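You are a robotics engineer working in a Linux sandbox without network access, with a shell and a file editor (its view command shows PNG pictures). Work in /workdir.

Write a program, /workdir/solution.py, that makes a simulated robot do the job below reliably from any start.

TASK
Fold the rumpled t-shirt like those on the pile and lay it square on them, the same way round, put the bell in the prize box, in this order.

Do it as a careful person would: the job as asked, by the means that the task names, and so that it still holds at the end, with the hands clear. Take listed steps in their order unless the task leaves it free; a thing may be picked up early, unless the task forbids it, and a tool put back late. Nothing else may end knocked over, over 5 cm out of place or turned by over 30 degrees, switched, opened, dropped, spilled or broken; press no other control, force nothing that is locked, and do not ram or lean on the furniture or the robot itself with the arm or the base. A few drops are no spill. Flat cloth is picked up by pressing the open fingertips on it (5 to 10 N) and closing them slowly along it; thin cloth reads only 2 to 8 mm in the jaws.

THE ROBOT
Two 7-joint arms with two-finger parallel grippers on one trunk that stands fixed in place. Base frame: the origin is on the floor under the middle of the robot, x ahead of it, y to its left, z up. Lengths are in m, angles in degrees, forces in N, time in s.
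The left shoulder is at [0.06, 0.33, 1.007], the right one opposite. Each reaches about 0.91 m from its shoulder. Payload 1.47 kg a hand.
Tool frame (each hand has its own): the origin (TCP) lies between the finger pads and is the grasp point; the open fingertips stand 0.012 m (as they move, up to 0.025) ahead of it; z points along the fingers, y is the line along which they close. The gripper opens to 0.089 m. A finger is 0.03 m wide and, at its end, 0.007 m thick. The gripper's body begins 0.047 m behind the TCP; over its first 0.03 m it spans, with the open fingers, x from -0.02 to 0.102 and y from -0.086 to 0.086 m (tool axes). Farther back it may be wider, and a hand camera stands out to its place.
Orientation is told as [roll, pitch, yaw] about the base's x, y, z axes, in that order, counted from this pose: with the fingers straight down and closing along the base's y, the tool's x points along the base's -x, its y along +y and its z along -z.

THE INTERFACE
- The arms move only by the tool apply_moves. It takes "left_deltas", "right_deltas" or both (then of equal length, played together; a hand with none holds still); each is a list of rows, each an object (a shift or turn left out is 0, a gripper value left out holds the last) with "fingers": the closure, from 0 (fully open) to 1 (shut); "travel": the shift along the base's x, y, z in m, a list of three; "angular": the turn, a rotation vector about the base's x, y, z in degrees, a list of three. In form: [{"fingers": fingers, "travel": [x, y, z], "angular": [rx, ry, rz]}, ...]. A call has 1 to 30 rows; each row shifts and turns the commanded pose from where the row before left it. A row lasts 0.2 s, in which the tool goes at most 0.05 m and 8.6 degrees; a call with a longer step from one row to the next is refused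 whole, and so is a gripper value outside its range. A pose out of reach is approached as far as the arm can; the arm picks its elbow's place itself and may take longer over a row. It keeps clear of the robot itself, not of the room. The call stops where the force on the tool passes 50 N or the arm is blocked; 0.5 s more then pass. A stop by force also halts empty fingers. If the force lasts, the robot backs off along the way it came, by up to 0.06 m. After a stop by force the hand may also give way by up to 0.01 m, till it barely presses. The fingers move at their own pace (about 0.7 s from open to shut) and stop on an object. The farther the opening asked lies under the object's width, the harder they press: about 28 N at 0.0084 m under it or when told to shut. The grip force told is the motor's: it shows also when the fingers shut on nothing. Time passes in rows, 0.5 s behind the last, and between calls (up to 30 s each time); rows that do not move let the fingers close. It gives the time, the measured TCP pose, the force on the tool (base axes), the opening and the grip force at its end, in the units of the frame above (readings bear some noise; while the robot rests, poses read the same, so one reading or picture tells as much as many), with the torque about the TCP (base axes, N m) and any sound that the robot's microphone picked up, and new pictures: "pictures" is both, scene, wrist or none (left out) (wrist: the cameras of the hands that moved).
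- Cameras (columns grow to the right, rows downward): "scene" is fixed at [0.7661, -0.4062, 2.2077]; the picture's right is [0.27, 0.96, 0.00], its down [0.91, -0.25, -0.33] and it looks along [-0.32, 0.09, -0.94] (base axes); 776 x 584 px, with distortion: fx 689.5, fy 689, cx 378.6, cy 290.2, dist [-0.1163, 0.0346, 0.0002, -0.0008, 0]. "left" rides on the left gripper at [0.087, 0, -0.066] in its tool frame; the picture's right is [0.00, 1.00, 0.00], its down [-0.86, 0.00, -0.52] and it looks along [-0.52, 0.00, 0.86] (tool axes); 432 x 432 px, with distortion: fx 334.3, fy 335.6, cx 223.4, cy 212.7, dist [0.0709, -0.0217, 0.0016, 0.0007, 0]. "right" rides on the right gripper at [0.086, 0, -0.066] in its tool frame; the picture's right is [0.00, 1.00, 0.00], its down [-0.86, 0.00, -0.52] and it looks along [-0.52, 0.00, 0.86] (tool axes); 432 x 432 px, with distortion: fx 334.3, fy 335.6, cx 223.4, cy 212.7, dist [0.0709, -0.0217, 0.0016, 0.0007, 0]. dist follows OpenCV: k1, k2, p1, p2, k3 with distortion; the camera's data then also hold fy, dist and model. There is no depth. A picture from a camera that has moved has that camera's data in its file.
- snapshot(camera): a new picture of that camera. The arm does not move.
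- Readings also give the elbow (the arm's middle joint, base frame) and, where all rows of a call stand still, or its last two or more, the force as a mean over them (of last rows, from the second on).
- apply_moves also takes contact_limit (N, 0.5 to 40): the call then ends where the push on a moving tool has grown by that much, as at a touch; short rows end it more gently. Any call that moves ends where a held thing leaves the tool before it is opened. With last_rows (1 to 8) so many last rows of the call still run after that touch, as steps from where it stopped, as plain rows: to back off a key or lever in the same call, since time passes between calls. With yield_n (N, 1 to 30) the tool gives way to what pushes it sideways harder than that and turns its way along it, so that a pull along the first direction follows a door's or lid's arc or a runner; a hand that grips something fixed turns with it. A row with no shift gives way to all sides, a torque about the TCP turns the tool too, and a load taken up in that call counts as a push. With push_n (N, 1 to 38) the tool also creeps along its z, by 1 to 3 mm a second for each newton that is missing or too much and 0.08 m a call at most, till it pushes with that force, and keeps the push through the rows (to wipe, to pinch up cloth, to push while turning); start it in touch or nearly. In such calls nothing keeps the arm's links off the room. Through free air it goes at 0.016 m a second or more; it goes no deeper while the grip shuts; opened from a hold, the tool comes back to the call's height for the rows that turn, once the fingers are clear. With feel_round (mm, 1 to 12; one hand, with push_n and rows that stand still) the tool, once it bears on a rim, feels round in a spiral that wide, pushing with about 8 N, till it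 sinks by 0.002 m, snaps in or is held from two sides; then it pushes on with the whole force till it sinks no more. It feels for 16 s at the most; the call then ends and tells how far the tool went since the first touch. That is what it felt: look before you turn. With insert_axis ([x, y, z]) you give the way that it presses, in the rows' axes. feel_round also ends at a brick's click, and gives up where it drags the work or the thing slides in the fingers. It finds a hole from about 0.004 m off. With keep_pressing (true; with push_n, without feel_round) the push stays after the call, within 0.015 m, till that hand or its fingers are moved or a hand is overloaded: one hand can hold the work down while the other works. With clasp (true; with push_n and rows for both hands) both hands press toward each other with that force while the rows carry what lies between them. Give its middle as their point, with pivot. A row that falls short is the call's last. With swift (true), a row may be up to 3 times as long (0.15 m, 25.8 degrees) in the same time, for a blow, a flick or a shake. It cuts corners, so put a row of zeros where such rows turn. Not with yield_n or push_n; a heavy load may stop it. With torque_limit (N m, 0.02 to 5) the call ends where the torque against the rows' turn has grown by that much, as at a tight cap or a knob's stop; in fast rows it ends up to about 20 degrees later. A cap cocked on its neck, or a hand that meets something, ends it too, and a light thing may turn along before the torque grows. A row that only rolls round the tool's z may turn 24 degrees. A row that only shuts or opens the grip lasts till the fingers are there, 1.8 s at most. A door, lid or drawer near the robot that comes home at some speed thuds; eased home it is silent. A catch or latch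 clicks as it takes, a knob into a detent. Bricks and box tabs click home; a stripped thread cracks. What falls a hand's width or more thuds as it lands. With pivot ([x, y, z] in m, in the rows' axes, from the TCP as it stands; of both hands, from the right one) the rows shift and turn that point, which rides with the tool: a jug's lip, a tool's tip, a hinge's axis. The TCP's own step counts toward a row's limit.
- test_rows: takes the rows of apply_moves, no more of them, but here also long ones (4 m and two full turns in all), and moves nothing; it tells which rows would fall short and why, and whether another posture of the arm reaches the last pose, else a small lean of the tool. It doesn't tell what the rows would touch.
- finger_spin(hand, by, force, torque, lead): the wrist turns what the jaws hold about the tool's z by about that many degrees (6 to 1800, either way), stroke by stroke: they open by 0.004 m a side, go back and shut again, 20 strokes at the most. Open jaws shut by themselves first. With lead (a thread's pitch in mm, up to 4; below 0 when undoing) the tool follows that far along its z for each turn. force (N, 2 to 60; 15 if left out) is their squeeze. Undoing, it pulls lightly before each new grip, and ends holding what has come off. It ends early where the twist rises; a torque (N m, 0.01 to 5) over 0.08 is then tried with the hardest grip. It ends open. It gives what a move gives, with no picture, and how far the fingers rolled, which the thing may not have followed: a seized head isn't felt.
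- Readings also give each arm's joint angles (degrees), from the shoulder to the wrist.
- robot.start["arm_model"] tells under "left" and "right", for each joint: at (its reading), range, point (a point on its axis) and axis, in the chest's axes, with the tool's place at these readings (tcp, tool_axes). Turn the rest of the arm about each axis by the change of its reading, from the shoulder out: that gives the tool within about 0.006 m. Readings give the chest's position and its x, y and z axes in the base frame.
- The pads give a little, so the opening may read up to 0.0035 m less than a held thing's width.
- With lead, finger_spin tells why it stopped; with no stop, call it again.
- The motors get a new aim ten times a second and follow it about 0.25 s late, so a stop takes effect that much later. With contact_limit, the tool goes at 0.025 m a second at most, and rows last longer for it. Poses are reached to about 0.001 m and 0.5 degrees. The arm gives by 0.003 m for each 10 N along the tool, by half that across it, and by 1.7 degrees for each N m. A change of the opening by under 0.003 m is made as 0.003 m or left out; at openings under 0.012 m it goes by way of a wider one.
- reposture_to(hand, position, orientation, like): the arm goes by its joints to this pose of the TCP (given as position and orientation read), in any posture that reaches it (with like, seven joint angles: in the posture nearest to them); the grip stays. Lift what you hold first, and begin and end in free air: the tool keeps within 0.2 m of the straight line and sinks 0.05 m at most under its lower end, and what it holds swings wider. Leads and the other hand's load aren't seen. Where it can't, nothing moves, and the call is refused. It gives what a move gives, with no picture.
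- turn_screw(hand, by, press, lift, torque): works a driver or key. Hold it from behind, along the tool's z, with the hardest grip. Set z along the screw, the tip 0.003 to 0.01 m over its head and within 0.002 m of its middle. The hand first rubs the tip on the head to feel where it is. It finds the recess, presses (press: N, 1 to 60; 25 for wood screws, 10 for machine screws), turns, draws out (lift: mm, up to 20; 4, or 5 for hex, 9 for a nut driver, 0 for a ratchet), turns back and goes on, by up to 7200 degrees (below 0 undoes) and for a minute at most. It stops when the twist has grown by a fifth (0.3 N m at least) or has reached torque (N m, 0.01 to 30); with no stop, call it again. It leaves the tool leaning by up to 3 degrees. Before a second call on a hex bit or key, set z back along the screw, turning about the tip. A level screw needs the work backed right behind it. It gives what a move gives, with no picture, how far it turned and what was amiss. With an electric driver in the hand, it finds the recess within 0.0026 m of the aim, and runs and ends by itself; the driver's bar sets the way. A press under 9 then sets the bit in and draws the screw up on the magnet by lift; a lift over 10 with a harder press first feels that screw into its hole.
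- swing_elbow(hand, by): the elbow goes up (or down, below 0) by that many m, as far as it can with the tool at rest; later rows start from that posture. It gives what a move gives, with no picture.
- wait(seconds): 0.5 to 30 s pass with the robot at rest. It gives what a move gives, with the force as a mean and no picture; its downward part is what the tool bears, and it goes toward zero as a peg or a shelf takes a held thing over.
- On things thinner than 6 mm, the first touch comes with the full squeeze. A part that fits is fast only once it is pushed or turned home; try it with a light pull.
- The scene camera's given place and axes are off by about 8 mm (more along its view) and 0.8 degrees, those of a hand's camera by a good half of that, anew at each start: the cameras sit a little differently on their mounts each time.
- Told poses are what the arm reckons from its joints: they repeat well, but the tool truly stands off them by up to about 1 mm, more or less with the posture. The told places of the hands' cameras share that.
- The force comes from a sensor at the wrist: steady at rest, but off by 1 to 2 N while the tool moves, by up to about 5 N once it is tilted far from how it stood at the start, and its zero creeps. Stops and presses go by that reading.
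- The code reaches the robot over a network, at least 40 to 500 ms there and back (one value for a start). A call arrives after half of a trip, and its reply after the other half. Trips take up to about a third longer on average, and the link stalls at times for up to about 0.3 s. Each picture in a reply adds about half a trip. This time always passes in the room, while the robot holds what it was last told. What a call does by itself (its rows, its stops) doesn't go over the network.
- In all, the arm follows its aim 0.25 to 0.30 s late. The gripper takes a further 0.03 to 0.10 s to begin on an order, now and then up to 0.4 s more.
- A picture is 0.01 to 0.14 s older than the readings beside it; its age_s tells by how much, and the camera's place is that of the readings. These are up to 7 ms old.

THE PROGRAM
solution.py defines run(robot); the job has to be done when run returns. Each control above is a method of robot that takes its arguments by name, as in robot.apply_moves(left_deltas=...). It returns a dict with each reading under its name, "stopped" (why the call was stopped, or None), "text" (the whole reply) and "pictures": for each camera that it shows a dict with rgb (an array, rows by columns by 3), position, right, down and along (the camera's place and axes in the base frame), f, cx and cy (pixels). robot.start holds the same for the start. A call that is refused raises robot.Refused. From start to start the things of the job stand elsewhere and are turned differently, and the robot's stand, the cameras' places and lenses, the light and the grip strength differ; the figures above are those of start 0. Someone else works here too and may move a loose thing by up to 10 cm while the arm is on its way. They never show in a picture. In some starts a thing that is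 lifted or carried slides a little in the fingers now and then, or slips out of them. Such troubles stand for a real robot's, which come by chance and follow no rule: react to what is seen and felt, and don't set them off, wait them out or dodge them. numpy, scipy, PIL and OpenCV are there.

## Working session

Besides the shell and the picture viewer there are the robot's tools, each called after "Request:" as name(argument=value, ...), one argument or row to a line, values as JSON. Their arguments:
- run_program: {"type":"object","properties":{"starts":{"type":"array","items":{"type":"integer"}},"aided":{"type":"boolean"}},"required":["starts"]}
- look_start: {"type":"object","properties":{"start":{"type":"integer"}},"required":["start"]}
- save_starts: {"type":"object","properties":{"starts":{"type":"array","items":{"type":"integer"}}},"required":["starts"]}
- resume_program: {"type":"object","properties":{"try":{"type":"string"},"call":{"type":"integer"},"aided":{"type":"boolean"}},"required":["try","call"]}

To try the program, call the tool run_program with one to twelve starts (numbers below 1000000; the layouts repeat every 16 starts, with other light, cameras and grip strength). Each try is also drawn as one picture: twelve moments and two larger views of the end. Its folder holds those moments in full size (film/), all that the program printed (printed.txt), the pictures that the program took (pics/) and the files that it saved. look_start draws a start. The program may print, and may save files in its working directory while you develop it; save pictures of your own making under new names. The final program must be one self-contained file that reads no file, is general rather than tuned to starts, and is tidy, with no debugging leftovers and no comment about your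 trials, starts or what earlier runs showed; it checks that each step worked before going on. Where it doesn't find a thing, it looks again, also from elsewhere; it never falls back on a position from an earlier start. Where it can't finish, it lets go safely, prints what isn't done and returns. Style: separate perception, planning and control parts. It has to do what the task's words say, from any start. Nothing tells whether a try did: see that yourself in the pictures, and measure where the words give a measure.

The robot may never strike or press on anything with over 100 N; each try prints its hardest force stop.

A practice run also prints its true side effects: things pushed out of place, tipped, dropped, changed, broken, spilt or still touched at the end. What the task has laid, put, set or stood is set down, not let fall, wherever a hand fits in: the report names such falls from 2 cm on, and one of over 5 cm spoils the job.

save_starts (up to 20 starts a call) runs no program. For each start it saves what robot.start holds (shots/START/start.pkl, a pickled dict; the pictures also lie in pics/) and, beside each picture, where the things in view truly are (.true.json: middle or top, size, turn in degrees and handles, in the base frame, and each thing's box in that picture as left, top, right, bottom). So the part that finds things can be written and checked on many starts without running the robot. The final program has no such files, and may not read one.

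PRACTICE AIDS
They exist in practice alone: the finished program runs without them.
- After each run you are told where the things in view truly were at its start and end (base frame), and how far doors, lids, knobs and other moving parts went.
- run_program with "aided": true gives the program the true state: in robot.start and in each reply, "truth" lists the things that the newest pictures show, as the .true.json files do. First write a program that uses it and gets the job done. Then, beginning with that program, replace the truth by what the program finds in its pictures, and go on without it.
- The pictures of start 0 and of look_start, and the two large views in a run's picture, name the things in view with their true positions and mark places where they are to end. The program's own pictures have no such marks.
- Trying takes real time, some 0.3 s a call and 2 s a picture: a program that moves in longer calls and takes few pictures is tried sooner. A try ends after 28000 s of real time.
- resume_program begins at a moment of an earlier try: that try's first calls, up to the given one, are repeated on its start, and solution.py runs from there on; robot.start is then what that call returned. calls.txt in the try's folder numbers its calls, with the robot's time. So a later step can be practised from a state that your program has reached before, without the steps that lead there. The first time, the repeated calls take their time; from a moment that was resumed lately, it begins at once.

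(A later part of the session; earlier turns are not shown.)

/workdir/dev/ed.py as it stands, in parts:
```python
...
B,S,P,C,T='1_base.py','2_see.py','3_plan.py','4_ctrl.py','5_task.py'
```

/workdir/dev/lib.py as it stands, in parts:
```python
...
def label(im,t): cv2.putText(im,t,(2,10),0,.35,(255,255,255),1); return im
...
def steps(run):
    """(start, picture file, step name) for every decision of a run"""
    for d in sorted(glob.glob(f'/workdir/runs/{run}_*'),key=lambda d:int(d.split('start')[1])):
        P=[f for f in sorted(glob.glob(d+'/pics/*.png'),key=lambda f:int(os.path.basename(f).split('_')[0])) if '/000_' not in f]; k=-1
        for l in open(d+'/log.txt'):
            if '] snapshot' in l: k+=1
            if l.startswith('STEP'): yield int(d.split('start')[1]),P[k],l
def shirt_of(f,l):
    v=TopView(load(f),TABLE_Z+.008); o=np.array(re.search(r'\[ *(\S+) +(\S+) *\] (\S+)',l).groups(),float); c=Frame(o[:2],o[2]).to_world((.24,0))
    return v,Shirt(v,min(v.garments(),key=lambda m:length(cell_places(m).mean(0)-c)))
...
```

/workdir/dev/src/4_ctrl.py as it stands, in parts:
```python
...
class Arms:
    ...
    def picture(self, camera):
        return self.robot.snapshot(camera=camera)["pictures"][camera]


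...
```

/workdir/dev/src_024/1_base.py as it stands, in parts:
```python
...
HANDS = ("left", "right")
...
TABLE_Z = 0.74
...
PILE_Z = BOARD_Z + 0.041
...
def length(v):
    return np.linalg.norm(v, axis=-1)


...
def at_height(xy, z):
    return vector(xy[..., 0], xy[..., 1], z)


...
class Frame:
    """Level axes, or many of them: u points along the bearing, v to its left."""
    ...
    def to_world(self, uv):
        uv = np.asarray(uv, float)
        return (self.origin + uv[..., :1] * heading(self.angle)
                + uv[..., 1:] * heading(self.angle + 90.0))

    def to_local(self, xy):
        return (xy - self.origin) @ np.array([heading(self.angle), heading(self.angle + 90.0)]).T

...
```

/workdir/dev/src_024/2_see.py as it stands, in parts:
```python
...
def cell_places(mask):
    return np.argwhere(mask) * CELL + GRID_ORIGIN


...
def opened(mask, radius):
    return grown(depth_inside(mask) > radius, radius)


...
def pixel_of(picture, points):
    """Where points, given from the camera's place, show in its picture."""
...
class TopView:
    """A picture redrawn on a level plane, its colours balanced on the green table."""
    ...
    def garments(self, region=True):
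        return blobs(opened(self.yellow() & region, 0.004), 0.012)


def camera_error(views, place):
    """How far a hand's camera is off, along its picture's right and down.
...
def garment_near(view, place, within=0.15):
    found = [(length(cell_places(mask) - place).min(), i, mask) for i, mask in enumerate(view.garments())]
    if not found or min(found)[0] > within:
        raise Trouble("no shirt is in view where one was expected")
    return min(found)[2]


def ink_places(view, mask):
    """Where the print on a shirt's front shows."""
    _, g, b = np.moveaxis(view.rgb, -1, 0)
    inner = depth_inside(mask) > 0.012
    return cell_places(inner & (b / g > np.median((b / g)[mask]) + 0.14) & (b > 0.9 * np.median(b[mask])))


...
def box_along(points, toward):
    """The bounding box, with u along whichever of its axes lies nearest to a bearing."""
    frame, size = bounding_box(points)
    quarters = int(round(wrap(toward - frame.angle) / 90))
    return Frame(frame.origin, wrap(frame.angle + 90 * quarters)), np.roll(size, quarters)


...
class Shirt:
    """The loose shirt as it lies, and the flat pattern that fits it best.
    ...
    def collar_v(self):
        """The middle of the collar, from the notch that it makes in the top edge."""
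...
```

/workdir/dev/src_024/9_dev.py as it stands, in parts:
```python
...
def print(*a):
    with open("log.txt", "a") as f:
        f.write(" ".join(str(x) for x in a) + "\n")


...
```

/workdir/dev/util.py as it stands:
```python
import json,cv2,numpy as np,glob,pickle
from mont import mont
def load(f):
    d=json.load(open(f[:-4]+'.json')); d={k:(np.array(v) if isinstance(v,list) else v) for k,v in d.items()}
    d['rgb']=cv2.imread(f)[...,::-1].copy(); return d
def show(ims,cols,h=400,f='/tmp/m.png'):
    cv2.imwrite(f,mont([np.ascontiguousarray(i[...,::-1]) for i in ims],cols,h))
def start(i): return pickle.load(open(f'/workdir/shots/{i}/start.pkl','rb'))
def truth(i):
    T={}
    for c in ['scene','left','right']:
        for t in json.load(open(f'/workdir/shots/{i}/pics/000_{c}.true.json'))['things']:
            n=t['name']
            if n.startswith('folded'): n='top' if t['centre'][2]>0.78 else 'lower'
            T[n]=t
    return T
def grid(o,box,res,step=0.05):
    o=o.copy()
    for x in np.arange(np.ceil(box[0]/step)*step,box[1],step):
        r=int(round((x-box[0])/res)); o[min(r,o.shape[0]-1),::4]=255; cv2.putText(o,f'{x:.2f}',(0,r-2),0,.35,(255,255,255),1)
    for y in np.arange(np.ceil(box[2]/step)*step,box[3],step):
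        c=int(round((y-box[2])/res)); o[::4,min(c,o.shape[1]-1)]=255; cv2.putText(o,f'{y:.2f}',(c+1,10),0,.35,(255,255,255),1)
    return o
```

View /tmp/m.png

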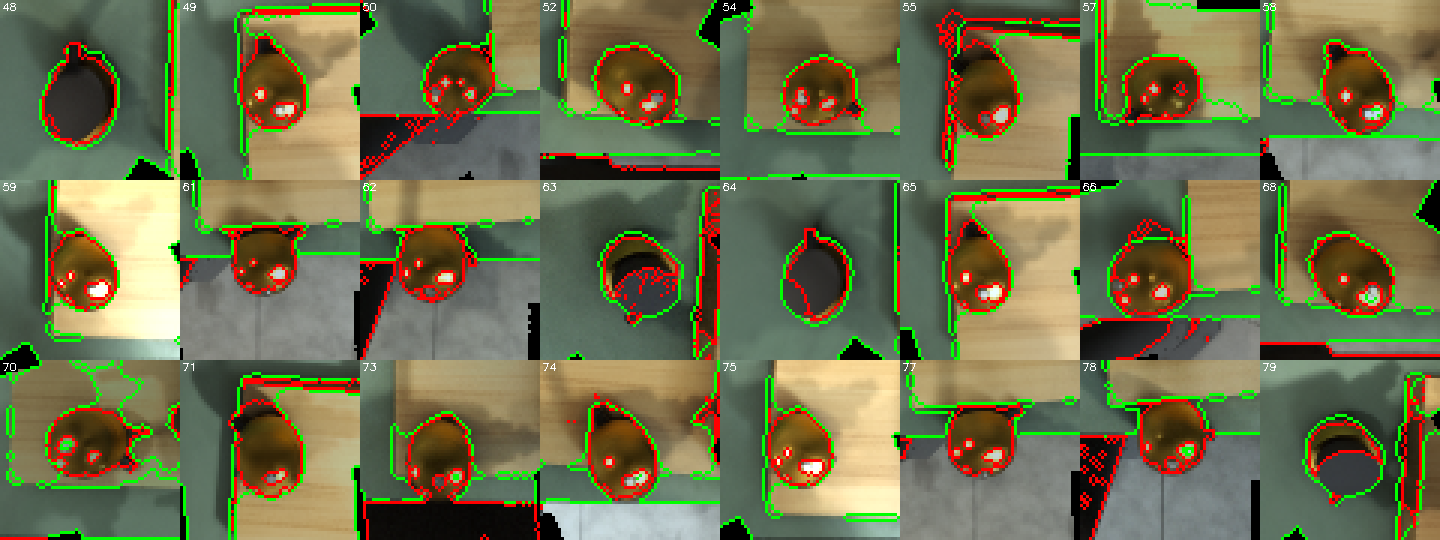

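```bash
cd /workdir/dev; ls ../runs | cut -c1-3 | uniq -c | tr '\n' ' '; grep -n -A22 "def plan_by_side\|def plan_turn" src_016/3_plan.py src_022/3_plan.py | cut -d- -f3- | head -60; for r in 016 017 018 019 020 021 022; do echo == $r; python3 rv.py $r 100 2>/dev/null | sed 's/<[^>]*>//g' | cut -c1-200; done;  python3 rv.py 025 100 | sed 's/<beyond[^>]*>//g' | cut -c1-400
```

```text
      1 002       1 003       4 004       1 005       1 006       1 007       1 008       1 009       1 010       1 011       1 012      12 013       1 014       8 015      12 016       1 017       1 018       1 019       1 020       1 021      12 022       1 023      12 024      12 025 src_016/3_plan.py:248:def plan_by_side(shirt, room):
    sides = [[shirt.points[length(shirt.points - tip).argmin()]
              for tip in shirt.frame.to_world([(-0.03, 0.2 * side), (0.375, 0.29 * side)])] for side in (1, -1)]
    return min((plan_by_edge(shirt, shirt.frame, tips, shirt.face_up, room) for tips in sides),
               key=lambda hold: hold.cost)


def first_crease_grips(shirt, side):
    """Where to pinch a flat shirt for a side fold: at the hem and at the shoulder."""
    hem_v = shirt.side_line(side, 0.05, 0.2)(0.03) - side * (BODY_HALF_WIDTH - STRIP_WIDTH / 2)
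    return crease_grips(shirt, hem_v, shirt.collar_v() + side * STRIP_WIDTH / 2)


def second_crease_grips(shirt):
    side = -shirt.folded[0]
    fold = shirt.side_line(-side, 0.03, 0.42)
    return crease_grips(shirt, *fold(CREASE_ENDS) + side * STRIP_WIDTH)


def crease_grips(shirt, hem_v, shoulder_v):
    return shirt.frame.to_world([(shirt.ends_at(hem_v)[0] + EDGE_BITE, hem_v),
                                 (shirt.ends_at(shoulder_v)[1] - EDGE_BITE, shoulder_v)])

== 016
0 (L0) boe:.30 bte:.63 bth:.70 fs:.96 fs:.89 bte:.86 bts:.77 boe:.74  sim 357
1 (L1) boe:.32 bte:.67 bts:.77 bth:.73 fs:.93 ss:.93 s:.95      sim 1110
2 (L2) boe:.31 bte:.59 bth:.77 fs:.93 fs:.93 ss:.95 s:.96     sim 434
3 (L3) boe:.32 bte:.67 bts:.78 bth:.73 fs:.93 fs:.94 ss:.94 s:.93      sim 490
4 (L4) boe:.32 bte:.67 bth:.70 fs:.95 fs:.93 ss:.90 s:.93  s:.93 s:.93 boe:.93   sim 381
5 (L5) boe:.31 bte:.67 bth:.75 fs:.93 fs:.94 ss:.95 s:.94         sim 1112
7 (L7) boe:.30 bte:.65 bth:.74 fs:.93 bte:.76 bts:.76 bth:.72 fs:.95   sim 394
9 (L9) boe:.30 bte:.60 bts:.75 bth:.70 fs:.95 bte:.88 bts:.76 bth:.76  sim 396
10 (L10) boe:.30 bte:.67 bth:.70 fs:.93 ss:.94 s:.95    sim 355
12 (L12) boe:.30 bte:.60 bth:.71 fs:.94 ss:.95 s:.95   sim 284
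13 (L13) boe:.32 bte:.68 bth:.76 fs:.93 fs:.93 ss:.91 s:.93    sim 397
15 (L15) boe:.31 bte:.63 bth:.73 fs:.95 bte:.92 bts:.76 bth:.76 fs:.94  sim 354
== 017
2 (L2)  sim 360
== 018
2 (L2)          sim 357
== 019
2 (L2)           sim 373
== 020
2 (L2)    sim 397
== 021
2 (L2)        sim 369
== 022
32 (L0) boe:.31 bte:.64 bth:.71 bth:.94 bte:.91 bts:.74 bth:.77 fs:.91 ss:.95 s:.92   sim 497
34 (L2) boe:.31 bte:.64 bts:.77 bth:.73 bth:.93 fs:.88 ss:.92 boe:.91 bte:.62 bts:.74 bte:.78 bts:.75 bth:.77 bth:.90 bth:.89  fs:.91   sim 728
35 (L3) boe:.33 bte:.70 bts:.76 bth:.75 bth:.93 fs:.90 ss:.88 boe:.84 bte:.67 bts:.78 bte:.77  bts:.77 bth:.78 fs:.92 ss:.9 s:.90   sim 691
36 (L4) boe:.31 bte:.70 bts:.77 bth:.72 bth:.91  bth:.82 fs:.87 ss:.88 boe:.86 bte:.71 bts:.77 bte:.78 bth:.75 bth:.87  fs:.88 ss:.87   sim 738
37 (L5) boe:.31 bte:.71 bts:.76 bth:.72 bth:.95 fs:.9 ss:.95 s:.91    sim 422
39 (L7) boe:.31 bte:.59 boe:.75 bte:.81 bts:.79 bth:.88 bth:.85  bth:.83 bte:.79 boe:.72 bte:.74  boe:.74 bte:.71 boe:.74 bte:.69 bts:.77     sim 787
40 (L8) boe:.32 bte:.62 bts:.76 bth:.75 fs:.93 ss:.93 s:.93    sim 396
42 (L10) boe:.30 bte:.66 bts:.77 bth:.76 fs:.93 ss:.93 s:.93   sim 356
44 (L12) boe:.31 bte:.69 bts:.77 bth:.74  boe:.76 bte:.63 bts:.77 bth:.75 fs:.92 ss:.96 s:.93    sim 479
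45 (L13) boe:.31 bte:.65 bth:.72 bth:.91 fs:.87 ss:.94 s:.93   sim 366
46 (L14) boe:.31 bte:.68 bts:.76 bth:.78 fs:.92 ss:.89 boe:.89  bte:.50  boe:.49 bte:.65 bts:.74 bte:.76 bts:.76 bth:.78 fs:.93 ss:.91   sim 665
47 (L15) boe:.32 bte:.75 bts:.76  bte:.76 bts:.77 bte:.77 bts:.77 bth:.76 fs:.92 ss:.92 s:.92      sim 602
64 (L0) boe:.31 bte:.72 bts:.72 bth:.74 fs:.92 ss:.94 s:.93   boe:.33 bte:.61 bts:.75 bth:.79 boe:.92 bte:.63 boe:.71 bte:.68 bts:.76 bth:.74 boe:.92 bte:.74 boe:.75 bte:.37 bth:.83 <Not done: the t-shirt does not lie folded on the pile.> <END real 6484> sim 1180
65 (L1) boe:.30 bte:.69 bts:.76 bth:.71 fs:.93 ss:.94 s:.92   boe:.65 bte:.67 bts:.78 bth:.76 boe:.92 bte:.66 bts:.69 bth:.77 fs:.92 ss:.95 s:.94  <END real 5151> sim 902
66 (L2) boe:.32 bte:.71 bts:.73 bth:.73 fs:.93 ss:.92 boe:.93 bte:.67 boe:.76 bte:.69 bth:.73 boe:.93 bte:.66 boe:.73 bte:.41 boe:.66 <Not done: the t-shirt does not lie folded on the pile.> <END real 3853> sim 682
68 (L4) boe:.31 bte:.65 bth:.76 fs:.91 <the left hand fell short of its aim.> ss:.91 s:.92   boe:.65 bte:.65 bts:.76 bth:.77 <The left arm keeps its posture: a move was refused (it found no way there; nothing moved).> boe:.91 bte:.64 bts:.73 bte:.79 boe:.71 bte:.53 fs:.90 ss:.92 s:.92  <END real 5281> sim 841
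70 (L6) boe:.31 bte:.66 bts:.76 bth:.74 fs:.92 ss:.94 s:.94   boe:.46 bte:.52 boe:.71 bte:.63 boe:.68 bte:.64 boe:.78 bte:.54 bth:.69 boe:.92 bte:.55 bts:.69 bth:.74 fs:.93 ss:.94 <Not done: the t-shirt does not lie folded on the pile.> <END real 6123> sim 1048
71 (L7) boe:.31 bte:.68 bts:.75 bth:.78 fs:.93 ss:.94 s:.94   boe:.51 bte:.59 bts:.70 bth:.79 boe:.92 bte:.67 bts:.69 bth:.76 fs:.92 ss:.92 s:.94  <END real 5693> sim 1064
73 (L9) boe:.31 bte:.69 bts:.78 bth:.73 fs:.93 ss:.93 s:.92   boe:.58 bte:.58 bts:.87 bte:.90 bts:.75 bth:.75 <Withdrawing the right arm by its joints: the right hand fell short of its aim.> boe:.91 bte:.66 bts:.73 bth:.79 <Withdrawing the right arm by its joints: the right hand fell short of its aim.> fs:.92 ss:.92 s:.95  <END real 5753> sim 976
74 (L10) boe:.31 bte:.72 bts:.76 bth:.71 fs:.92 ss:.94 s:.94   boe:.61 bte:.71 bts:.72 bth:.77 boe:.93 bte:.57 bts:.68 bth:.77 fs:.91 ss:.94 s:.93  <END real 5559> sim 966
75 (L11) boe:.31 bte:.64 bts:.77 bth:.74 fs:.91 ss:.93 s:.93   boe:.60 bte:.62 bts:.76 bth:.75 fs:.90 ss:.94 s:.94  <END real 3828> sim 795
77 (L13) boe:.31 bte:.74 bts:.78 bth:.75 fs:.93 ss:.92 s:.94   boe:.51 bte:.54 boe:.75 bte:.75 boe:.68 bte:.56 bts:.77 bth:.76 boe:.92 bte:.64 bts:.73 bth:.79 fs:.92 ss:.92 s:.92  <END real 5847> sim 1054
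78 (L14) boe:.30 bte:.72 bth:.74 fs:.93 ss:.94 s:.94   boe:.52 bte:.54 bts:.77 bte:.76 bts:.76 bth:.76 boe:.93 bte:.56 bts:.73 bth:.77 fs:.91 ss:.94 s:.94  <END real 5845> sim 1009
79 (L15) boe:.32 bte:.67 bts:.77 bth:.75 fs:.92 ss:.92 s:.93   boe:.53 bte:.64 boe:.7 bte:.67 bts:.78 bth:.76 boe:.92 bte:.68 bts:.74 bth:.79 fs:.92 ss:.90 s:.93  <the bell is no longer under the hand.> <Not done: the bell is not in the prize box.> <END real 6100> sim 1116
```

```bash
cd /workdir/dev; cat ed.py; cat > verd.py <<'E'
exec(open('/workdir/dev/lib.py').read())
from numpy import array
def verdicts(run):
    for d in sorted(glob.glob(f'/workdir/runs/{run}_*'),key=lambda d:int(d.split('start')[1])):
        P=[f for f in sorted(glob.glob(d+'/pics/*.png'),key=lambda f:int(os.path.basename(f).split('_')[0])) if '/000_' not in f]; k=-1; n=d.split('start')[1]; first=None; new=False
        for l in open(d+'/log.txt'):
            if '] snapshot' in l: k+=1
            if l.startswith('   pile'):
                a=[float(x) for x in re.findall(r'-?\d+\.\d*(?:e-?\d+)?',l)]; pile=Frame(array(a[:2]),a[2]),array(a[3:5])
                first=first or (P[k],pile)
            if l.startswith('STEP first'): flat=(P[k],l)
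            if l.startswith('STEP stack'): st=(P[k],l); new=True
            if l.startswith('VERDICT') and new: new=False; yield n,first,flat,st,P[k],pile
if __name__=='__main__':
  for run in sys.argv[1:]:
    for n,(f0,p0),flat,st,f,p in verdicts(run):
        out=f'{n} '
        for ff,(F,size),z in ((f0,p0,PILE_Z-.012),(f,p,PILE_Z+.012)):
            v=TopView(load(ff),z); m=garment_near(v,F.origin); F=box_along(cell_places(m),0)[0]; ink=F.to_local(ink_places(v,m))
            out+=f"| {len(ink):4d} "+' '.join(f'{x*1000:4.0f}' for x in np.percentile(ink,[3,97],axis=0).T.ravel())
            a,b=(F.to_local(cell_places(k)) for k in (m,opened(m,.025))); out+=' so '+' '.join(f'{x*1000:2.0f}' for x in np.r_[b.min(0)-a.min(0),a.max(0)-b.max(0)])
        for s in (flat,st):
            v,S=shirt_of(*s); ink=S.frame.to_local(S.ink); ink=ink[length(ink-S.PRINT_MIDDLE)<.11]
            out+=f" | {(np.percentile(ink[:,1],[3,97]).mean()-S.collar_v())*1000:3.0f}"
        print(out)
E
python3 verd.py 022 024 025; grep "strip" ../runs/025_start6[56]/log.txt
```

```text
def sub(f,a,b):
    f='/workdir/dev/src/'+f; s=open(f).read(); assert s.count(a)==1,(f,a,s.count(a)); open(f,'w').write(s.replace(a,b))
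def between(f,a,b,new):
    f='/workdir/dev/src/'+f; s=open(f).read(); i=s.index(a); j=s.index(b,i) if b else len(s); open(f,'w').write(s[:i]+new+s[j:])
B,S,P,C,T='1_base.py','2_see.py','3_plan.py','4_ctrl.py','5_task.py'
../runs/025_start65/log.txt:   strip [[-1.0, -5.0, -5.0, -5.0, -5.0, -3.0, -2.0], [1.0, -1.0, -6.0, -6.0, -7.0, -8.0, -10.0]] 0.0 0.484
../runs/025_start65/log.txt:   strip [[-0.0, -4.0, -5.0, -5.0, -5.0, -3.0, -2.0], [1.0, -2.0, -6.0, -7.0, -7.0, -8.0, -10.0]] -0.001 0.482
../runs/025_start65/log.txt:   strip [[8.0, 3.0, -1.0, -2.0, -3.0, -2.0, -1.0], [-7.0, -6.0, -3.0, -2.0, -1.0, -0.0, -2.0]] -0.002 0.48
../runs/025_start65/log.txt:   strip [[7.0, 2.0, -2.0, -2.0, -3.0, -3.0, -1.0], [-7.0, -5.0, -3.0, -2.0, -1.0, -0.0, -2.0]] -0.002 0.48
../runs/025_start66/log.txt:   strip [[3.0, -0.0, -2.0, -2.0, -3.0, -1.0, -1.0], [-7.0, -6.0, -4.0, -3.0, -3.0, 12.0, -2.0]] 0.003 0.494Traceback (most recent call last):
  File "/workdir/dev/verd.py", line 19, in <module>
    v=TopView(load(ff),z); m=garment_near(v,F.origin); F=box_along(cell_places(m),0)[0]; ink=F.to_local(ink_places(v,m))
                             ~~~~~~~~~~~~^^^^^^^^^^^^
  File "/workdir/dev/src/2_see.py", line 149, in garment_near
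    raise Trouble("no shirt is in view where one was expected")
Trouble: no shirt is in view where one was expected
```

```bash
cd /workdir/dev; sed -i 's/first=first or (P\[k\],pile)/first=first or (P[3],pile)/' verd.py; python3 verd.py 022 024 025; python3 - <<'E'
exec(open('/workdir/dev/lib.py').read())
ims=[]
for n,f,l in steps('025'):
    if n in (65,66,71,68,78) and ('first' in l or 'second' in l or 'stack' in l or '(1, -1)' in l and 'match 0.9' in l):
        v,S=shirt_of(f,l)
        uv=np.stack(np.meshgrid(np.arange(.51,-.03,-.002),np.arange(.25,-.25,-.002),indexing='ij'),-1)
        ims.append(label(cv2.remap(v.picture['rgb'],pixel_of(v.picture,at_height(S.frame.to_world(uv),v.z)-v.eye),None,cv2.INTER_CUBIC),f'{n} {l[5:12]}'))
show(ims,9,230)
E
```

```text
32 |  863  -76   -5  -52   65 so  1  0  0  0| 1333 -107   -1  -66   50 so  0  2  6  0 |   6 |   4
35 |  825 -100   -3  -47   66 so  8  0  0  0| 1281 -105    1  -49   62 so  2  0  3  1 |  -1 |   4
37 |  830  -77   -6  -53   65 so  3  0  0  0| 1195 -108    1  -58   48 so  0  0  6  1 |  16 | -10
40 |  855 -102   -6  -53   63 so  4  0  0  2| 1301 -105   -2  -60   60 so  0  2  8  2 |   2 |  -3
42 |  824 -100   -4  -52   65 so  6  0  0  0|  984 -104   -4  -47   67 so  5  3  2  0 |  -5 |  -0
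44 |  733  -75   -4  -46   68 so  2  0  0  0| 1313  -99   11  -63   55 so  0  0  4  2 |  -5 |   7
45 |  845 -103   -3  -49   68 so  6  0  0  0| 1256 -107    0  -56   60 so  2  1  1  2 |  -2 |  -2
47 |  901 -103   -5  -54   67 so  6  0  1  0| 1242 -109   -5  -50   66 so  0  2  5  0 |   2 | -19
48 |  918  -78   -6  -55   64 so  0  0  0  1| 1358 -109   -2  -54   66 so  0  0  3  0 |  -1 |  -6
49 |  746 -102   -4  -45   67 so  2  0  0  0| 1332 -106   -3  -59   61 so  0  0  2  0 |  -5 |  -9
50 |  711  -76   -4  -51   64 so  0  0  0  0| 1317 -102    4  -59   60 so  0  2  4  0 |   3 |  -7
52 |  847  -77   -4  -49   69 so  3  0  0  0| 1406 -103    6  -62   59 so  0  0  5  0 |   2 |   2
54 |  761  -75   -4  -48   65 so  5  0  0  0| 1286  -99    6  -48   70 so  0  0  5  0 |   1 |   7
55 |  827  -76   -6  -49   66 so  4  0  0  0| 1279 -106   -2  -57   62 so  0  2  6  0 |  -0 |  -6
57 |  787  -76   -5  -50   66 so  4  0  0  0| 1234 -101    5  -55   63 so  1  0  6  0 |   4 |  -3
58 |  826  -83   -4  -48   66 so  5  0  1  0| 1368 -106    1  -65   56 so  0  0  6  0 |   0 |   1
59 |  823  -76   -5  -52   65 so  7  0  0  0| 1079 -109   -6  -58   54 so  0  0  6  0 |   2 |   4
61 |  844 -100   -3  -52   63 so  9  0  0  0| 1294 -107   -1  -60   60 so  0  0  4  1 |  -1 |   1
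62 |  870 -102   -3  -53   66 so  6  0  0  0| 1324 -106   -1  -60   61 so  0  0  7  0 |  -5 |   1
63 |  817  -76   -7  -52   66 so 12  0  0  1| 1445 -102    4  -53   69 so  2  0  7  0 |  -2 |   2
64 |  790  -76   -5  -50   63 so  3  0  0  0| 1333 -106   -4  -57   63 so  0  0  4  0 |  -1 |  -7
65 |  851 -100   -4  -52   65 so  8  0  0  0| 1230 -107   -5  -66   52 so  0  0  4  2 |  -1 |  -2
65 |  851 -100   -4  -52   65 so  8  0  0  0| 1376 -101    2  -62   59 so  0  0  4  0 |   3 |  -3
68 |  813  -76   -5  -50   67 so  0  0  0  0| 1342 -110   -4  -51   71 so  2  0  6  0 |   5 |   5
68 |  813  -76   -5  -50   67 so  0  0  0  0| 1073 -106   -2  -70   43 so  5  0  3  0 |  -5 |  -1
70 |  638  -74   -4  -37   64 so  3  0  1  0|  678 -103   -5  -43   63 so  3  2  4  0 |   9 |   8
71 |  583  -76   -5  -28   68 so  0  0  0  0| 1377 -105   -2  -63   60 so  0  2  6  0 |  -2 |   3
71 |  583  -76   -5  -28   68 so  0  0  0  0| 1350 -107   -3  -74   50 so  0  0  6  0 |  13 |  -3
73 |  832  -76   -5  -51   66 so  5  0  0  0| 1138 -106   -3  -64   58 so  1  0  1  2 |  -0 |   5
73 |  832  -76   -5  -51   66 so  5  0  0  0| 1420 -108   -4  -58   66 so  0  0  6  0 |   7 |  -1
74 |  910  -76   -5  -52   67 so  5  0  0  0| 1459 -107   -1  -59   64 so  0  0  5  0 |  -3 |   1
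74 |  910  -76   -5  -52   67 so  5  0  0  0| 1455 -109   -3  -54   68 so  0  2  8  0 |   9 |  -0
75 |  832  -99   -4  -50   65 so  7  0  0  0| 1285 -105   -1  -63   53 so  4  0  4  0 |   4 |  -4
75 |  832  -99   -4  -50   65 so  7  0  0  0| 1359 -109   -5  -70   50 so  0  0  6  0 |   2 |   8
77 |  849 -102   -3  -52   65 so  8  0  0  0| 1284 -107   -3  -60   58 so  0  0  6  0 |  -3 |  -7
77 |  849 -102   -3  -52   65 so  8  0  0  0| 1293 -106   -0  -59   61 so  0  0  6  0 |   7 |  -1
78 |  880 -103   -2  -52   65 so  6  0  0  0| 1346 -104    2  -63   59 so  0  0  4  0 |   1 |   4
78 |  880 -103   -2  -52   65 so  6  0  0  0| 1387 -108   -4  -67   59 so  0  0  4  2 |   3 |   1
79 |  836  -75   -4  -50   66 so  4  0  0  0| 1214 -108   -4  -55   65 so  2  0  6  0 |   3 |   0
79 |  836  -75   -4  -50   66 so  4  0  0  0|  951 -106   -6  -50   66 so  0  0  2  0 |   4 |   7
```

View /tmp/m.png

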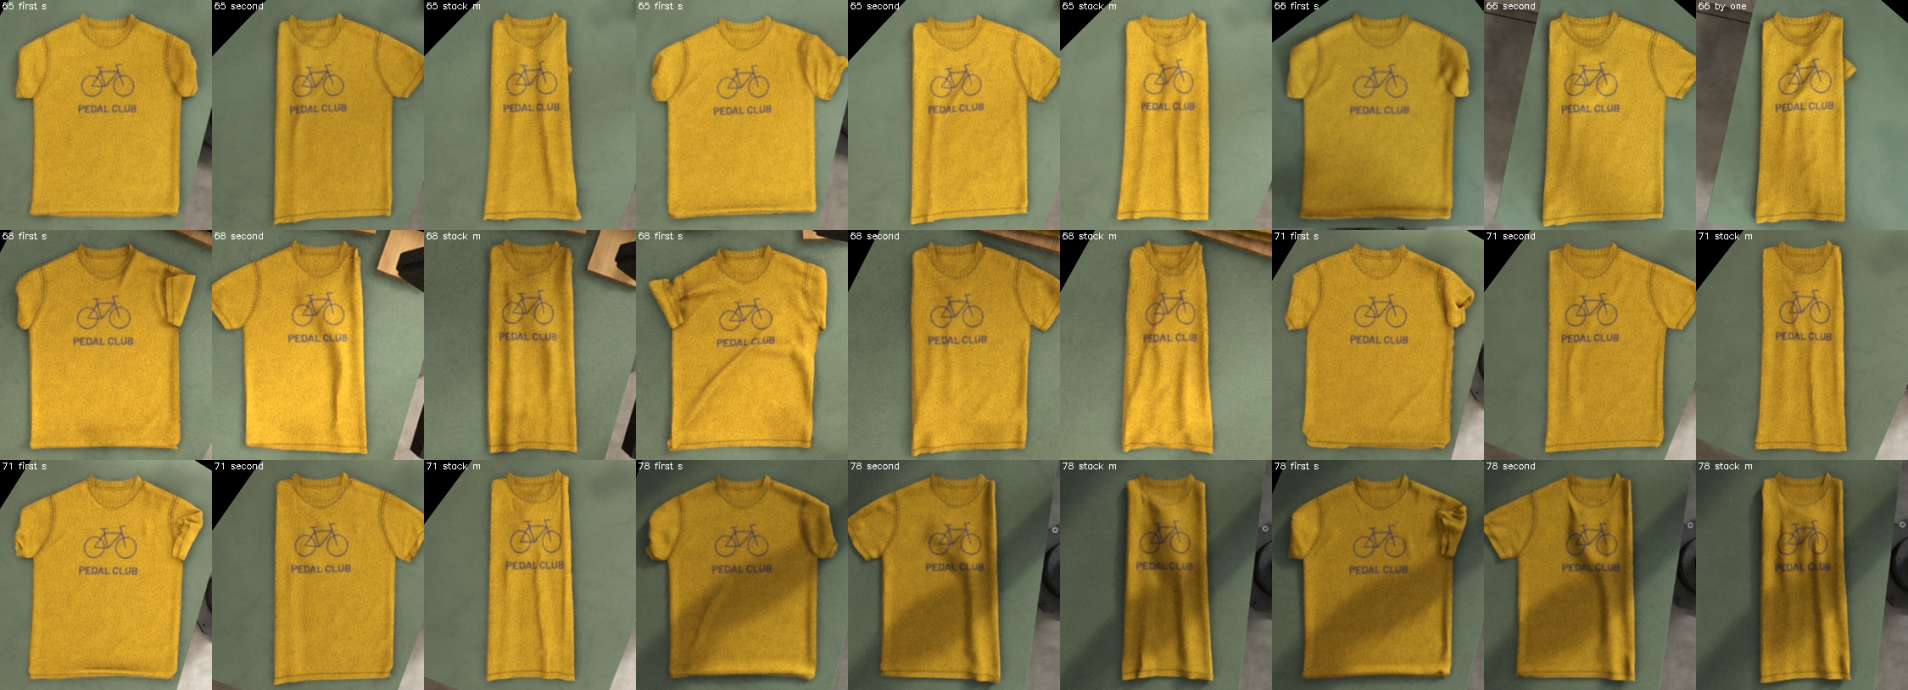

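```bash
cd /workdir/dev; cat > /tmp/c.py <<'E'
exec(open('/workdir/dev/lib.py').read())
R={'first':[], 'secon':[], 'stack':[]}
for run in ('024','025'):
    for d in sorted(glob.glob(f'/workdir/runs/{run}_*'),key=lambda d:int(d.split('start')[1])):
        P=[f for f in sorted(glob.glob(d+'/pics/*.png'),key=lambda f:int(os.path.basename(f).split('_')[0])) if '/000_' not in f]; k=-1; n=d.split('start')[1]
        err={}
        for h in HANDS:
            vs=[TopView(load(f),TABLE_Z+.008) for f in [p for p in P if h in p][:2]]
            pl=min((cell_places(m).mean(0) for m in vs[0].garments()),key=lambda c:length(c-vs[0].eye[:2]))
            err[h]=camera_error(vs,pl)
        for l in open(d+'/log.txt'):
            if '] snapshot' in l: k+=1
            if 'TRUTH' in l: t=eval(l[l.index('{'):])
            if l.startswith(('STEP first','STEP second','STEP stack')):
                v=TopView(load(P[k]),TABLE_Z+.008,True,err['left' if 'left' in P[k] else 'right']); nk=np.array(t['neck'][:2])
                S=Shirt(v,garment_near(v,nk)); ink=S.frame.to_local(S.ink); ink=ink[length(ink-S.PRINT_MIDDLE)<.11]
                tv=S.frame.to_local(nk)[1]; pv=np.percentile(ink[:,1],[3,97]).mean(); cv=S.collar_v()
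                R[l[5:10]].append((int(n),*(1000*np.array([tv,cv-tv,pv-tv,np.median([cv,0,pv])-tv]))))
for k,r in R.items():
    r=np.array(r); print(k,'mean',r.mean(0)[1:],'sd',r.std(0)[1:]); print(r.round().astype(int).T)
E
python3 /tmp/c.py
```

```text
first mean [-4.909  0.644  2.953  3.313] sd [6.51  2.532 5.9   5.425]
[[ 48  49  50  52  54  55  57  58  59  61  62  63  64  65  65  66  68  68  70  70  71  71  73  73  74  74  75  75  77  77  78  78  79  79]
 [ -2   2  -5   4  -8  -5   1   5   0  -7  -3   1  -4  -6 -10  -5 -14   0 -14 -20  -6 -22  -8 -16  -1  -8  -5   2   5  -5  -1  -8  -1  -6]
 [ -1   0   1   1   0   1   0   0   0   3   0  -2  -1   3   8  -1   2   1   3   3   6   4   4   3  -2  -3  -2   0  -4  -2   0  -1   0   1]
 [ -2  -4   3   4   2   1   3  -2   2   1  -3  -6   1   3   9   0  13  -6  10  20   3  15   2  12  -5   5   1   2  -5   5   4   6   2   4]
 [ -1  -2   3   1   2   1   0  -2   0   3   0  -2   1   3   9   0  13   0  10  20   6  15   4  12  -2   5   1   0  -5   5   1   6   1   4]]
secon mean [-1.429  0.459  0.987  1.072] sd [6.626 2.    5.903 5.277]
[[ 48  49  50  52  54  55  57  58  59  61  62  63  64  65  65  66  68  68  70  70  71  71  73  73  74  74  75  75  77  77  78  78  79  79]
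 [  6   8   9  -2  -8   4   3   2  -4 -10  -1   0  12   4  -3   2  -5  -1  -3 -10  -1  -7  -9  -7  -1  10  -8 -15   5   9  -9  -9  -3  -4]
 [ -1  -2   1   0   1   2  -1  -1   0   3   1  -3   0   4   2   0   1   2  -3   1   3   3   2   3  -2  -3   3   1  -3  -3   0   1   1   0]
 [ -6  -8  -7   6   5  -4  -3  -2   1   5   0  -2  -7  -4  -1  -3   6  -5   7  13   0   0   6   7   1  -7   6  15  -4  -4   8   7   1   6]
 [ -6  -8  -7   2   5  -4  -3  -2   1   5   1  -2  -7  -4   2  -2   5   1   3  10   1   3   6   7   1  -7   6  15  -4  -4   8   7   1   4]]
stack mean [-0.837  0.712  0.739  0.946] sd [5.58  2.592 4.922 4.105]
[[ 48  49  50  52  54  55  57  58  59  61  62  63  64  65  65  68  68  70  71  71  73  73  74  74  75  75  77  77  78  78  79  79]
 [ -2   8   3   2  -6   0   8   1  -3  -4  -4   3  10  -4  -4  -4  -8  -1  -8 -12  -7  -1   6   4   1 -12   3   5  -1  -5   3   2]
 [  5  -1   2   2  -2   1  -4  -3   1   4   0  -1   2   4   2   0   6  -3   0   4   2   2  -3  -4   2   2   1  -3   1   2   0   2]
 [  0 -11  -6   3   5  -4  -3  -1   5   3  -2   0  -6   1   0  11   1   5   4   1   8   2  -3  -3   1  12  -6  -5   5   3   0   6]
 [  2  -8  -3   2   5   0  -4  -1   3   4   0  -1  -6   4   2   4   6   1   4   4   7   2  -3  -4   1  12  -3  -5   1   3   0   2]]
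```

```bash
cd /workdir/dev; for s in 68 73; do grep -v TRUTH ../runs/025_start$s/log.txt | grep -B7 -A2 "^Trying\|^Withdr\|^The " | cut -c1-330; echo; done | head -70
```

```text
  [64] fold_first_side>carry_out>lift_and_lay>move t=161 rt=21 | l [0.409,0.484,0.882] [119,0,0] w=3.2 F=[0.0,-0.7,-0.5] q=[-90,-28,63,139,29,58,72] | r [0.613,0.111,0.878] [119,0,-3] w=3.2 F=[-0.3,0.2,0.1] q=[22,59,40,47,-34,80,-68] 
  [65] fold_first_side>carry_out>lift_and_lay>move t=165 rt=37 | l [0.659,0.592,1.098] [110,1,-10] w=3.2 F=[1.0,-2.6,-0.4] q=[-176,-52,97,44,61,103,67] | r [0.811,0.173,1.1] [109,14,-70] w=3.2 F=[-0.8,2.4,0.6] q=[20,60,29,43,-52,12,-57] 
  [66] fold_first_side>carry_out>lift_and_lay>move t=169 rt=37 | l [0.311,0.466,0.757] [110,0,0] w=3.2 F=[1.2,-3.0,-0.4] q=[-102,-64,84,160,75,67,30] | r [0.459,0.042,0.753] [110,0,0] w=3.2 F=[-0.8,2.8,0.4] q=[7,37,40,109,-33,46,-45] 
      >> left hand out of reach, approached as far as the arm can: row 17 (row 17: the arm would meet the robot's body; short by 0.008 m and 0.0 degrees)
  [67] fold_first_side>carry_out>lift_and_lay>set_opening t=170 rt=11 | l [0.311,0.467,0.757] [110,0,0] w=28.1 F=[-0.2,-0.3,-0.3] q=[-102,-64,85,159,75,67,30] | r [0.459,0.042,0.752] [110,0,0] w=28.1 F=[-0.1,0.0,-0.3] q=[7,38,40,109,-33,46,-45] 
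  [68] fold_first_side>carry_out>lift_and_lay>move t=171 rt=6 | l [0.311,0.467,0.757] [110,0,0] w=28.1 F=[-0.1,-0.1,-0.3] q=[-102,-64,85,159,75,67,30] | r [0.447,0.039,0.758] [110,0,0] w=28.1 F=[-0.2,-0.3,-0.1] q=[6,35,41,112,-32,45,-45] 
      >> left hand out of reach, approached as far as the arm can: row 1 (row 1: the arm would meet the robot's body; short by 0.016 m and 0.0 degrees)
Trying again: the left hand fell short of its aim.
  [69] stack_shirt>keep_at>let_go>set_opening t=172 rt=3 | l [0.311,0.467,0.757] [110,0,0] w=60.0 F=[0.0,-0.1,-0.1] q=[-102,-64,85,159,75,67,30] | r [0.447,0.038,0.758] [110,0,0] w=60.0 F=[-0.1,-0.2,0.1] q=[6,35,41,112,-33,45,-44] 
  [70] park>withdraw>travel>move t=173 rt=3 | l [0.229,0.692,1.078] [65,0,0] w=60.0 F=[0.8,-0.1,0.4] q=[-121,-23,45,110,16,87,-15] 
--
  [167] spread>carry_out>lift_and_lay>move t=436 rt=51 | l [0.853,0.205,1.222] [45,27,-45] w=3.7 F=[-0.8,-0.6,-1.0] q=[-14,44,56,45,-49,54,82] | r [0.636,-0.013,1.224] [45,26,-8] w=3.7 F=[0.0,0.3,-0.3] q=[9,26,35,49,-19,82,-11] 
  [168] carry_out>lift_and_lay>pull_taut>feel t=437 rt=13 | l [0.859,0.211,1.223] [45,28,-47] w=3.7 F=[-2.3,-1.6,-0.6] q=[-16,44,56,47,-49,50,83] | r [0.628,-0.021,1.224] [45,26,-8] w=3.7 F=[1.4,1.4,-0.4] q=[3,23,40,54,-19,80,-10] stopped in row 4 (right hand): the force on the tool changed by as much as was asked; the commanded
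  [169] spread>carry_out>lift_and_lay>move t=441 rt=48 | l [0.483,0.581,0.752] [45,0,0] w=3.7 F=[-0.7,-0.5,-0.6] q=[-86,39,58,121,-47,46,46] | r [0.258,0.358,0.752] [45,1,1] w=3.7 F=[0.2,0.6,0.2] q=[61,69,32,46,-32,70,40] 
  [170] spread>carry_out>lift_and_lay>set_opening t=442 rt=10 | l [0.483,0.581,0.752] [45,0,0] w=27.6 F=[-0.3,-0.2,-0.7] q=[-86,39,58,121,-47,46,46] | r [0.258,0.357,0.752] [45,1,1] w=27.6 F=[-0.1,0.2,-0.2] q=[61,69,32,46,-32,70,40] 
  [171] spread>carry_out>lift_and_lay>move t=444 rt=16 | l [0.455,0.609,0.769] [45,0,0] w=27.6 F=[-0.2,-0.2,-0.7] q=[-29,18,-7,125,4,37,7] | r [0.23,0.385,0.77] [45,5,3] w=27.6 F=[-0.5,0.2,-0.5] q=[63,68,32,47,-33,66,43] 
  [172] park>withdraw>travel>move t=447 rt=2 | l [0.23,0.693,1.075] [65,0,0] w=27.6 F=[-0.4,-0.5,-0.4] q=[-40,-16,-21,110,-6,85,5] 
  [173] reposture_to REFUSED it found no way there; nothing moved
The left arm keeps its posture: a move was refused (it found no way there; nothing moved).
  [174] park>withdraw>travel>move t=452 rt=5 | r [0.233,-0.696,1.076] [-65,4,2] w=27.6 F=[-0.2,-0.3,0.1] q=[-56,-18,-8,114,0,80,1] 
  [175] look_at_shirt>look>travel>move t=455 rt=4 | l [0.451,0.345,1.259] [2,31,0] w=88.8 F=[-0.3,-0.4,-0.7] q=[-13,-34,6,108,6,76,-5] 

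  [211] spread>carry_out>lift_and_lay>move t=611 rt=41 | l [0.484,0.443,0.753] [45,0,0] w=3.2 F=[-0.8,-0.3,0.1] q=[-81,33,65,133,-47,42,64] | r [0.259,0.215,0.753] [45,0,0] w=3.6 F=[-0.3,0.5,0.2] q=[46,39,27,100,-23,46,40] 
  [212] spread>carry_out>lift_and_lay>set_opening t=612 rt=9 | l [0.484,0.443,0.753] [45,0,0] w=28.4 F=[-0.8,-0.2,0.0] q=[-81,33,65,133,-47,42,64] | r [0.259,0.215,0.752] [45,0,0] w=28.4 F=[-0.4,0.3,0.3] q=[46,39,27,100,-23,46,40] 
  [213] spread>carry_out>lift_and_lay>move t=614 rt=9 | l [0.455,0.47,0.769] [45,0,0] w=28.4 F=[-0.7,-0.2,0.1] q=[-92,29,71,136,-43,42,57] | r [0.229,0.246,0.77] [45,0,0] w=28.4 F=[-0.5,0.5,0.0] q=[51,40,28,94,-23,51,43] 
  [214] park>withdraw>travel>move t=616 rt=2 | l [0.229,0.694,1.077] [65,0,0] w=28.4 F=[-1.1,-0.2,-0.3] q=[-155,46,123,107,-38,100,35] 
  [215] carry_out>lift_and_lay>park>withdraw>reposture t=620 rt=3 | l [0.229,0.693,1.077] [65,0,0] w=28.4 F=[-0.7,-0.3,0.0] q=[-60,-15,-4,111,-1,84,1] 
  [216] park>withdraw>travel>move t=622 rt=2 | r [0.229,0.245,0.894] [45,0,0] w=28.4 F=[-0.4,0.4,-0.3] q=[50,31,31,88,-17,66,39] 
      >> right hand out of reach, approached as far as the arm can: row 2 (row 2: the arm would meet the other arm; short by 0.015 m and 0.0 degrees)
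Withdrawing the right arm by its joints: the right hand fell short of its aim.
  [217] carry_out>lift_and_lay>park>withdraw>reposture t=626 rt=3 | r [0.23,-0.692,1.077] [-65,0,0] w=28.4 F=[-0.2,0.3,-0.2] q=[-60,-15,-4,110,-1,84,1] 
  [218] look_at_shirt>look>travel>move t=628 rt=3 | l [0.437,0.222,1.257] [-16,31,0] w=88.8 F=[0.4,0.3,-1.0] q=[-24,-38,20,106,22,80,-18] 
--
  [268] spread>carry_out>lift_and_lay>move t=785 rt=53 | l [0.483,0.442,0.753] [45,0,0] w=3.2 F=[-1.0,-0.2,0.4] q=[-80,32,64,133,-46,41,63] | r [0.257,0.216,0.752] [45,0,0] w=4.0 F=[-0.4,0.7,0.2] q=[43,40,32,100,-27,47,42] 
  [269] spread>carry_out>lift_and_lay>set_opening t=786 rt=12 | l [0.483,0.442,0.753] [45,0,0] w=28.4 F=[-1.1,-0.1,0.1] q=[-80,32,64,133,-45,41,63] | r [0.258,0.216,0.752] [45,0,0] w=28.0 F=[-0.7,0.8,0.0] q=[43,40,32,100,-27,47,42] 
  [270] spread>carry_out>lift_and_lay>move t=788 rt=9 | l [0.456,0.47,0.768] [45,0,0] w=28.4 F=[-1.3,0.0,0.1] q=[-91,27,70,137,-41,41,55] | r [0.23,0.245,0.769] [45,0,0] w=28.0 F=[-0.9,0.3,-0.5] q=[47,42,32,94,-27,52,45] 
  [271] park>withdraw>travel>move t=790 rt=3 | l [0.231,0.692,1.077] [65,0,0] w=28.4 F=[-1.2,-0.2,0.2] q=[-157,45,123,108,-37,98,34] 
  [272] carry_out>lift_and_lay>park>withdraw>reposture t=796 rt=7 | l [0.229,0.692,1.077] [65,0,0] w=28.4 F=[-0.8,0.1,0.2] q=[-61,-15,-4,110,-1,84,1] 
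  [273] park>withdraw>travel>move t=797 rt=2 | r [0.23,0.245,0.9] [45,0,0] w=28.0 F=[-0.8,0.3,-0.1] q=[46,32,36,87,-20,68,40] 
      >> right hand out of reach, approached as far as the arm can: row 2 (row 2: the arm would meet the other arm; short by 0.01 m and 0.0 degrees)
Withdrawing the right arm by its joints: the right hand fell short of its aim.
  [274] carry_out>lift_and_lay>park>withdraw>reposture t=800 rt=4 | r [0.229,-0.692,1.077] [-65,0,0] w=28.0 F=[-0.4,0.5,0.0] q=[-60,-15,-4,110,-1,84,1] 
  [275] look_at_shirt>look>travel>move t=803 rt=3 | l [0.436,0.221,1.258] [-16,31,0] w=88.8 F=[-0.2,0.5,-1.3] q=[-23,-38,20,106,22,80,-18] 
```

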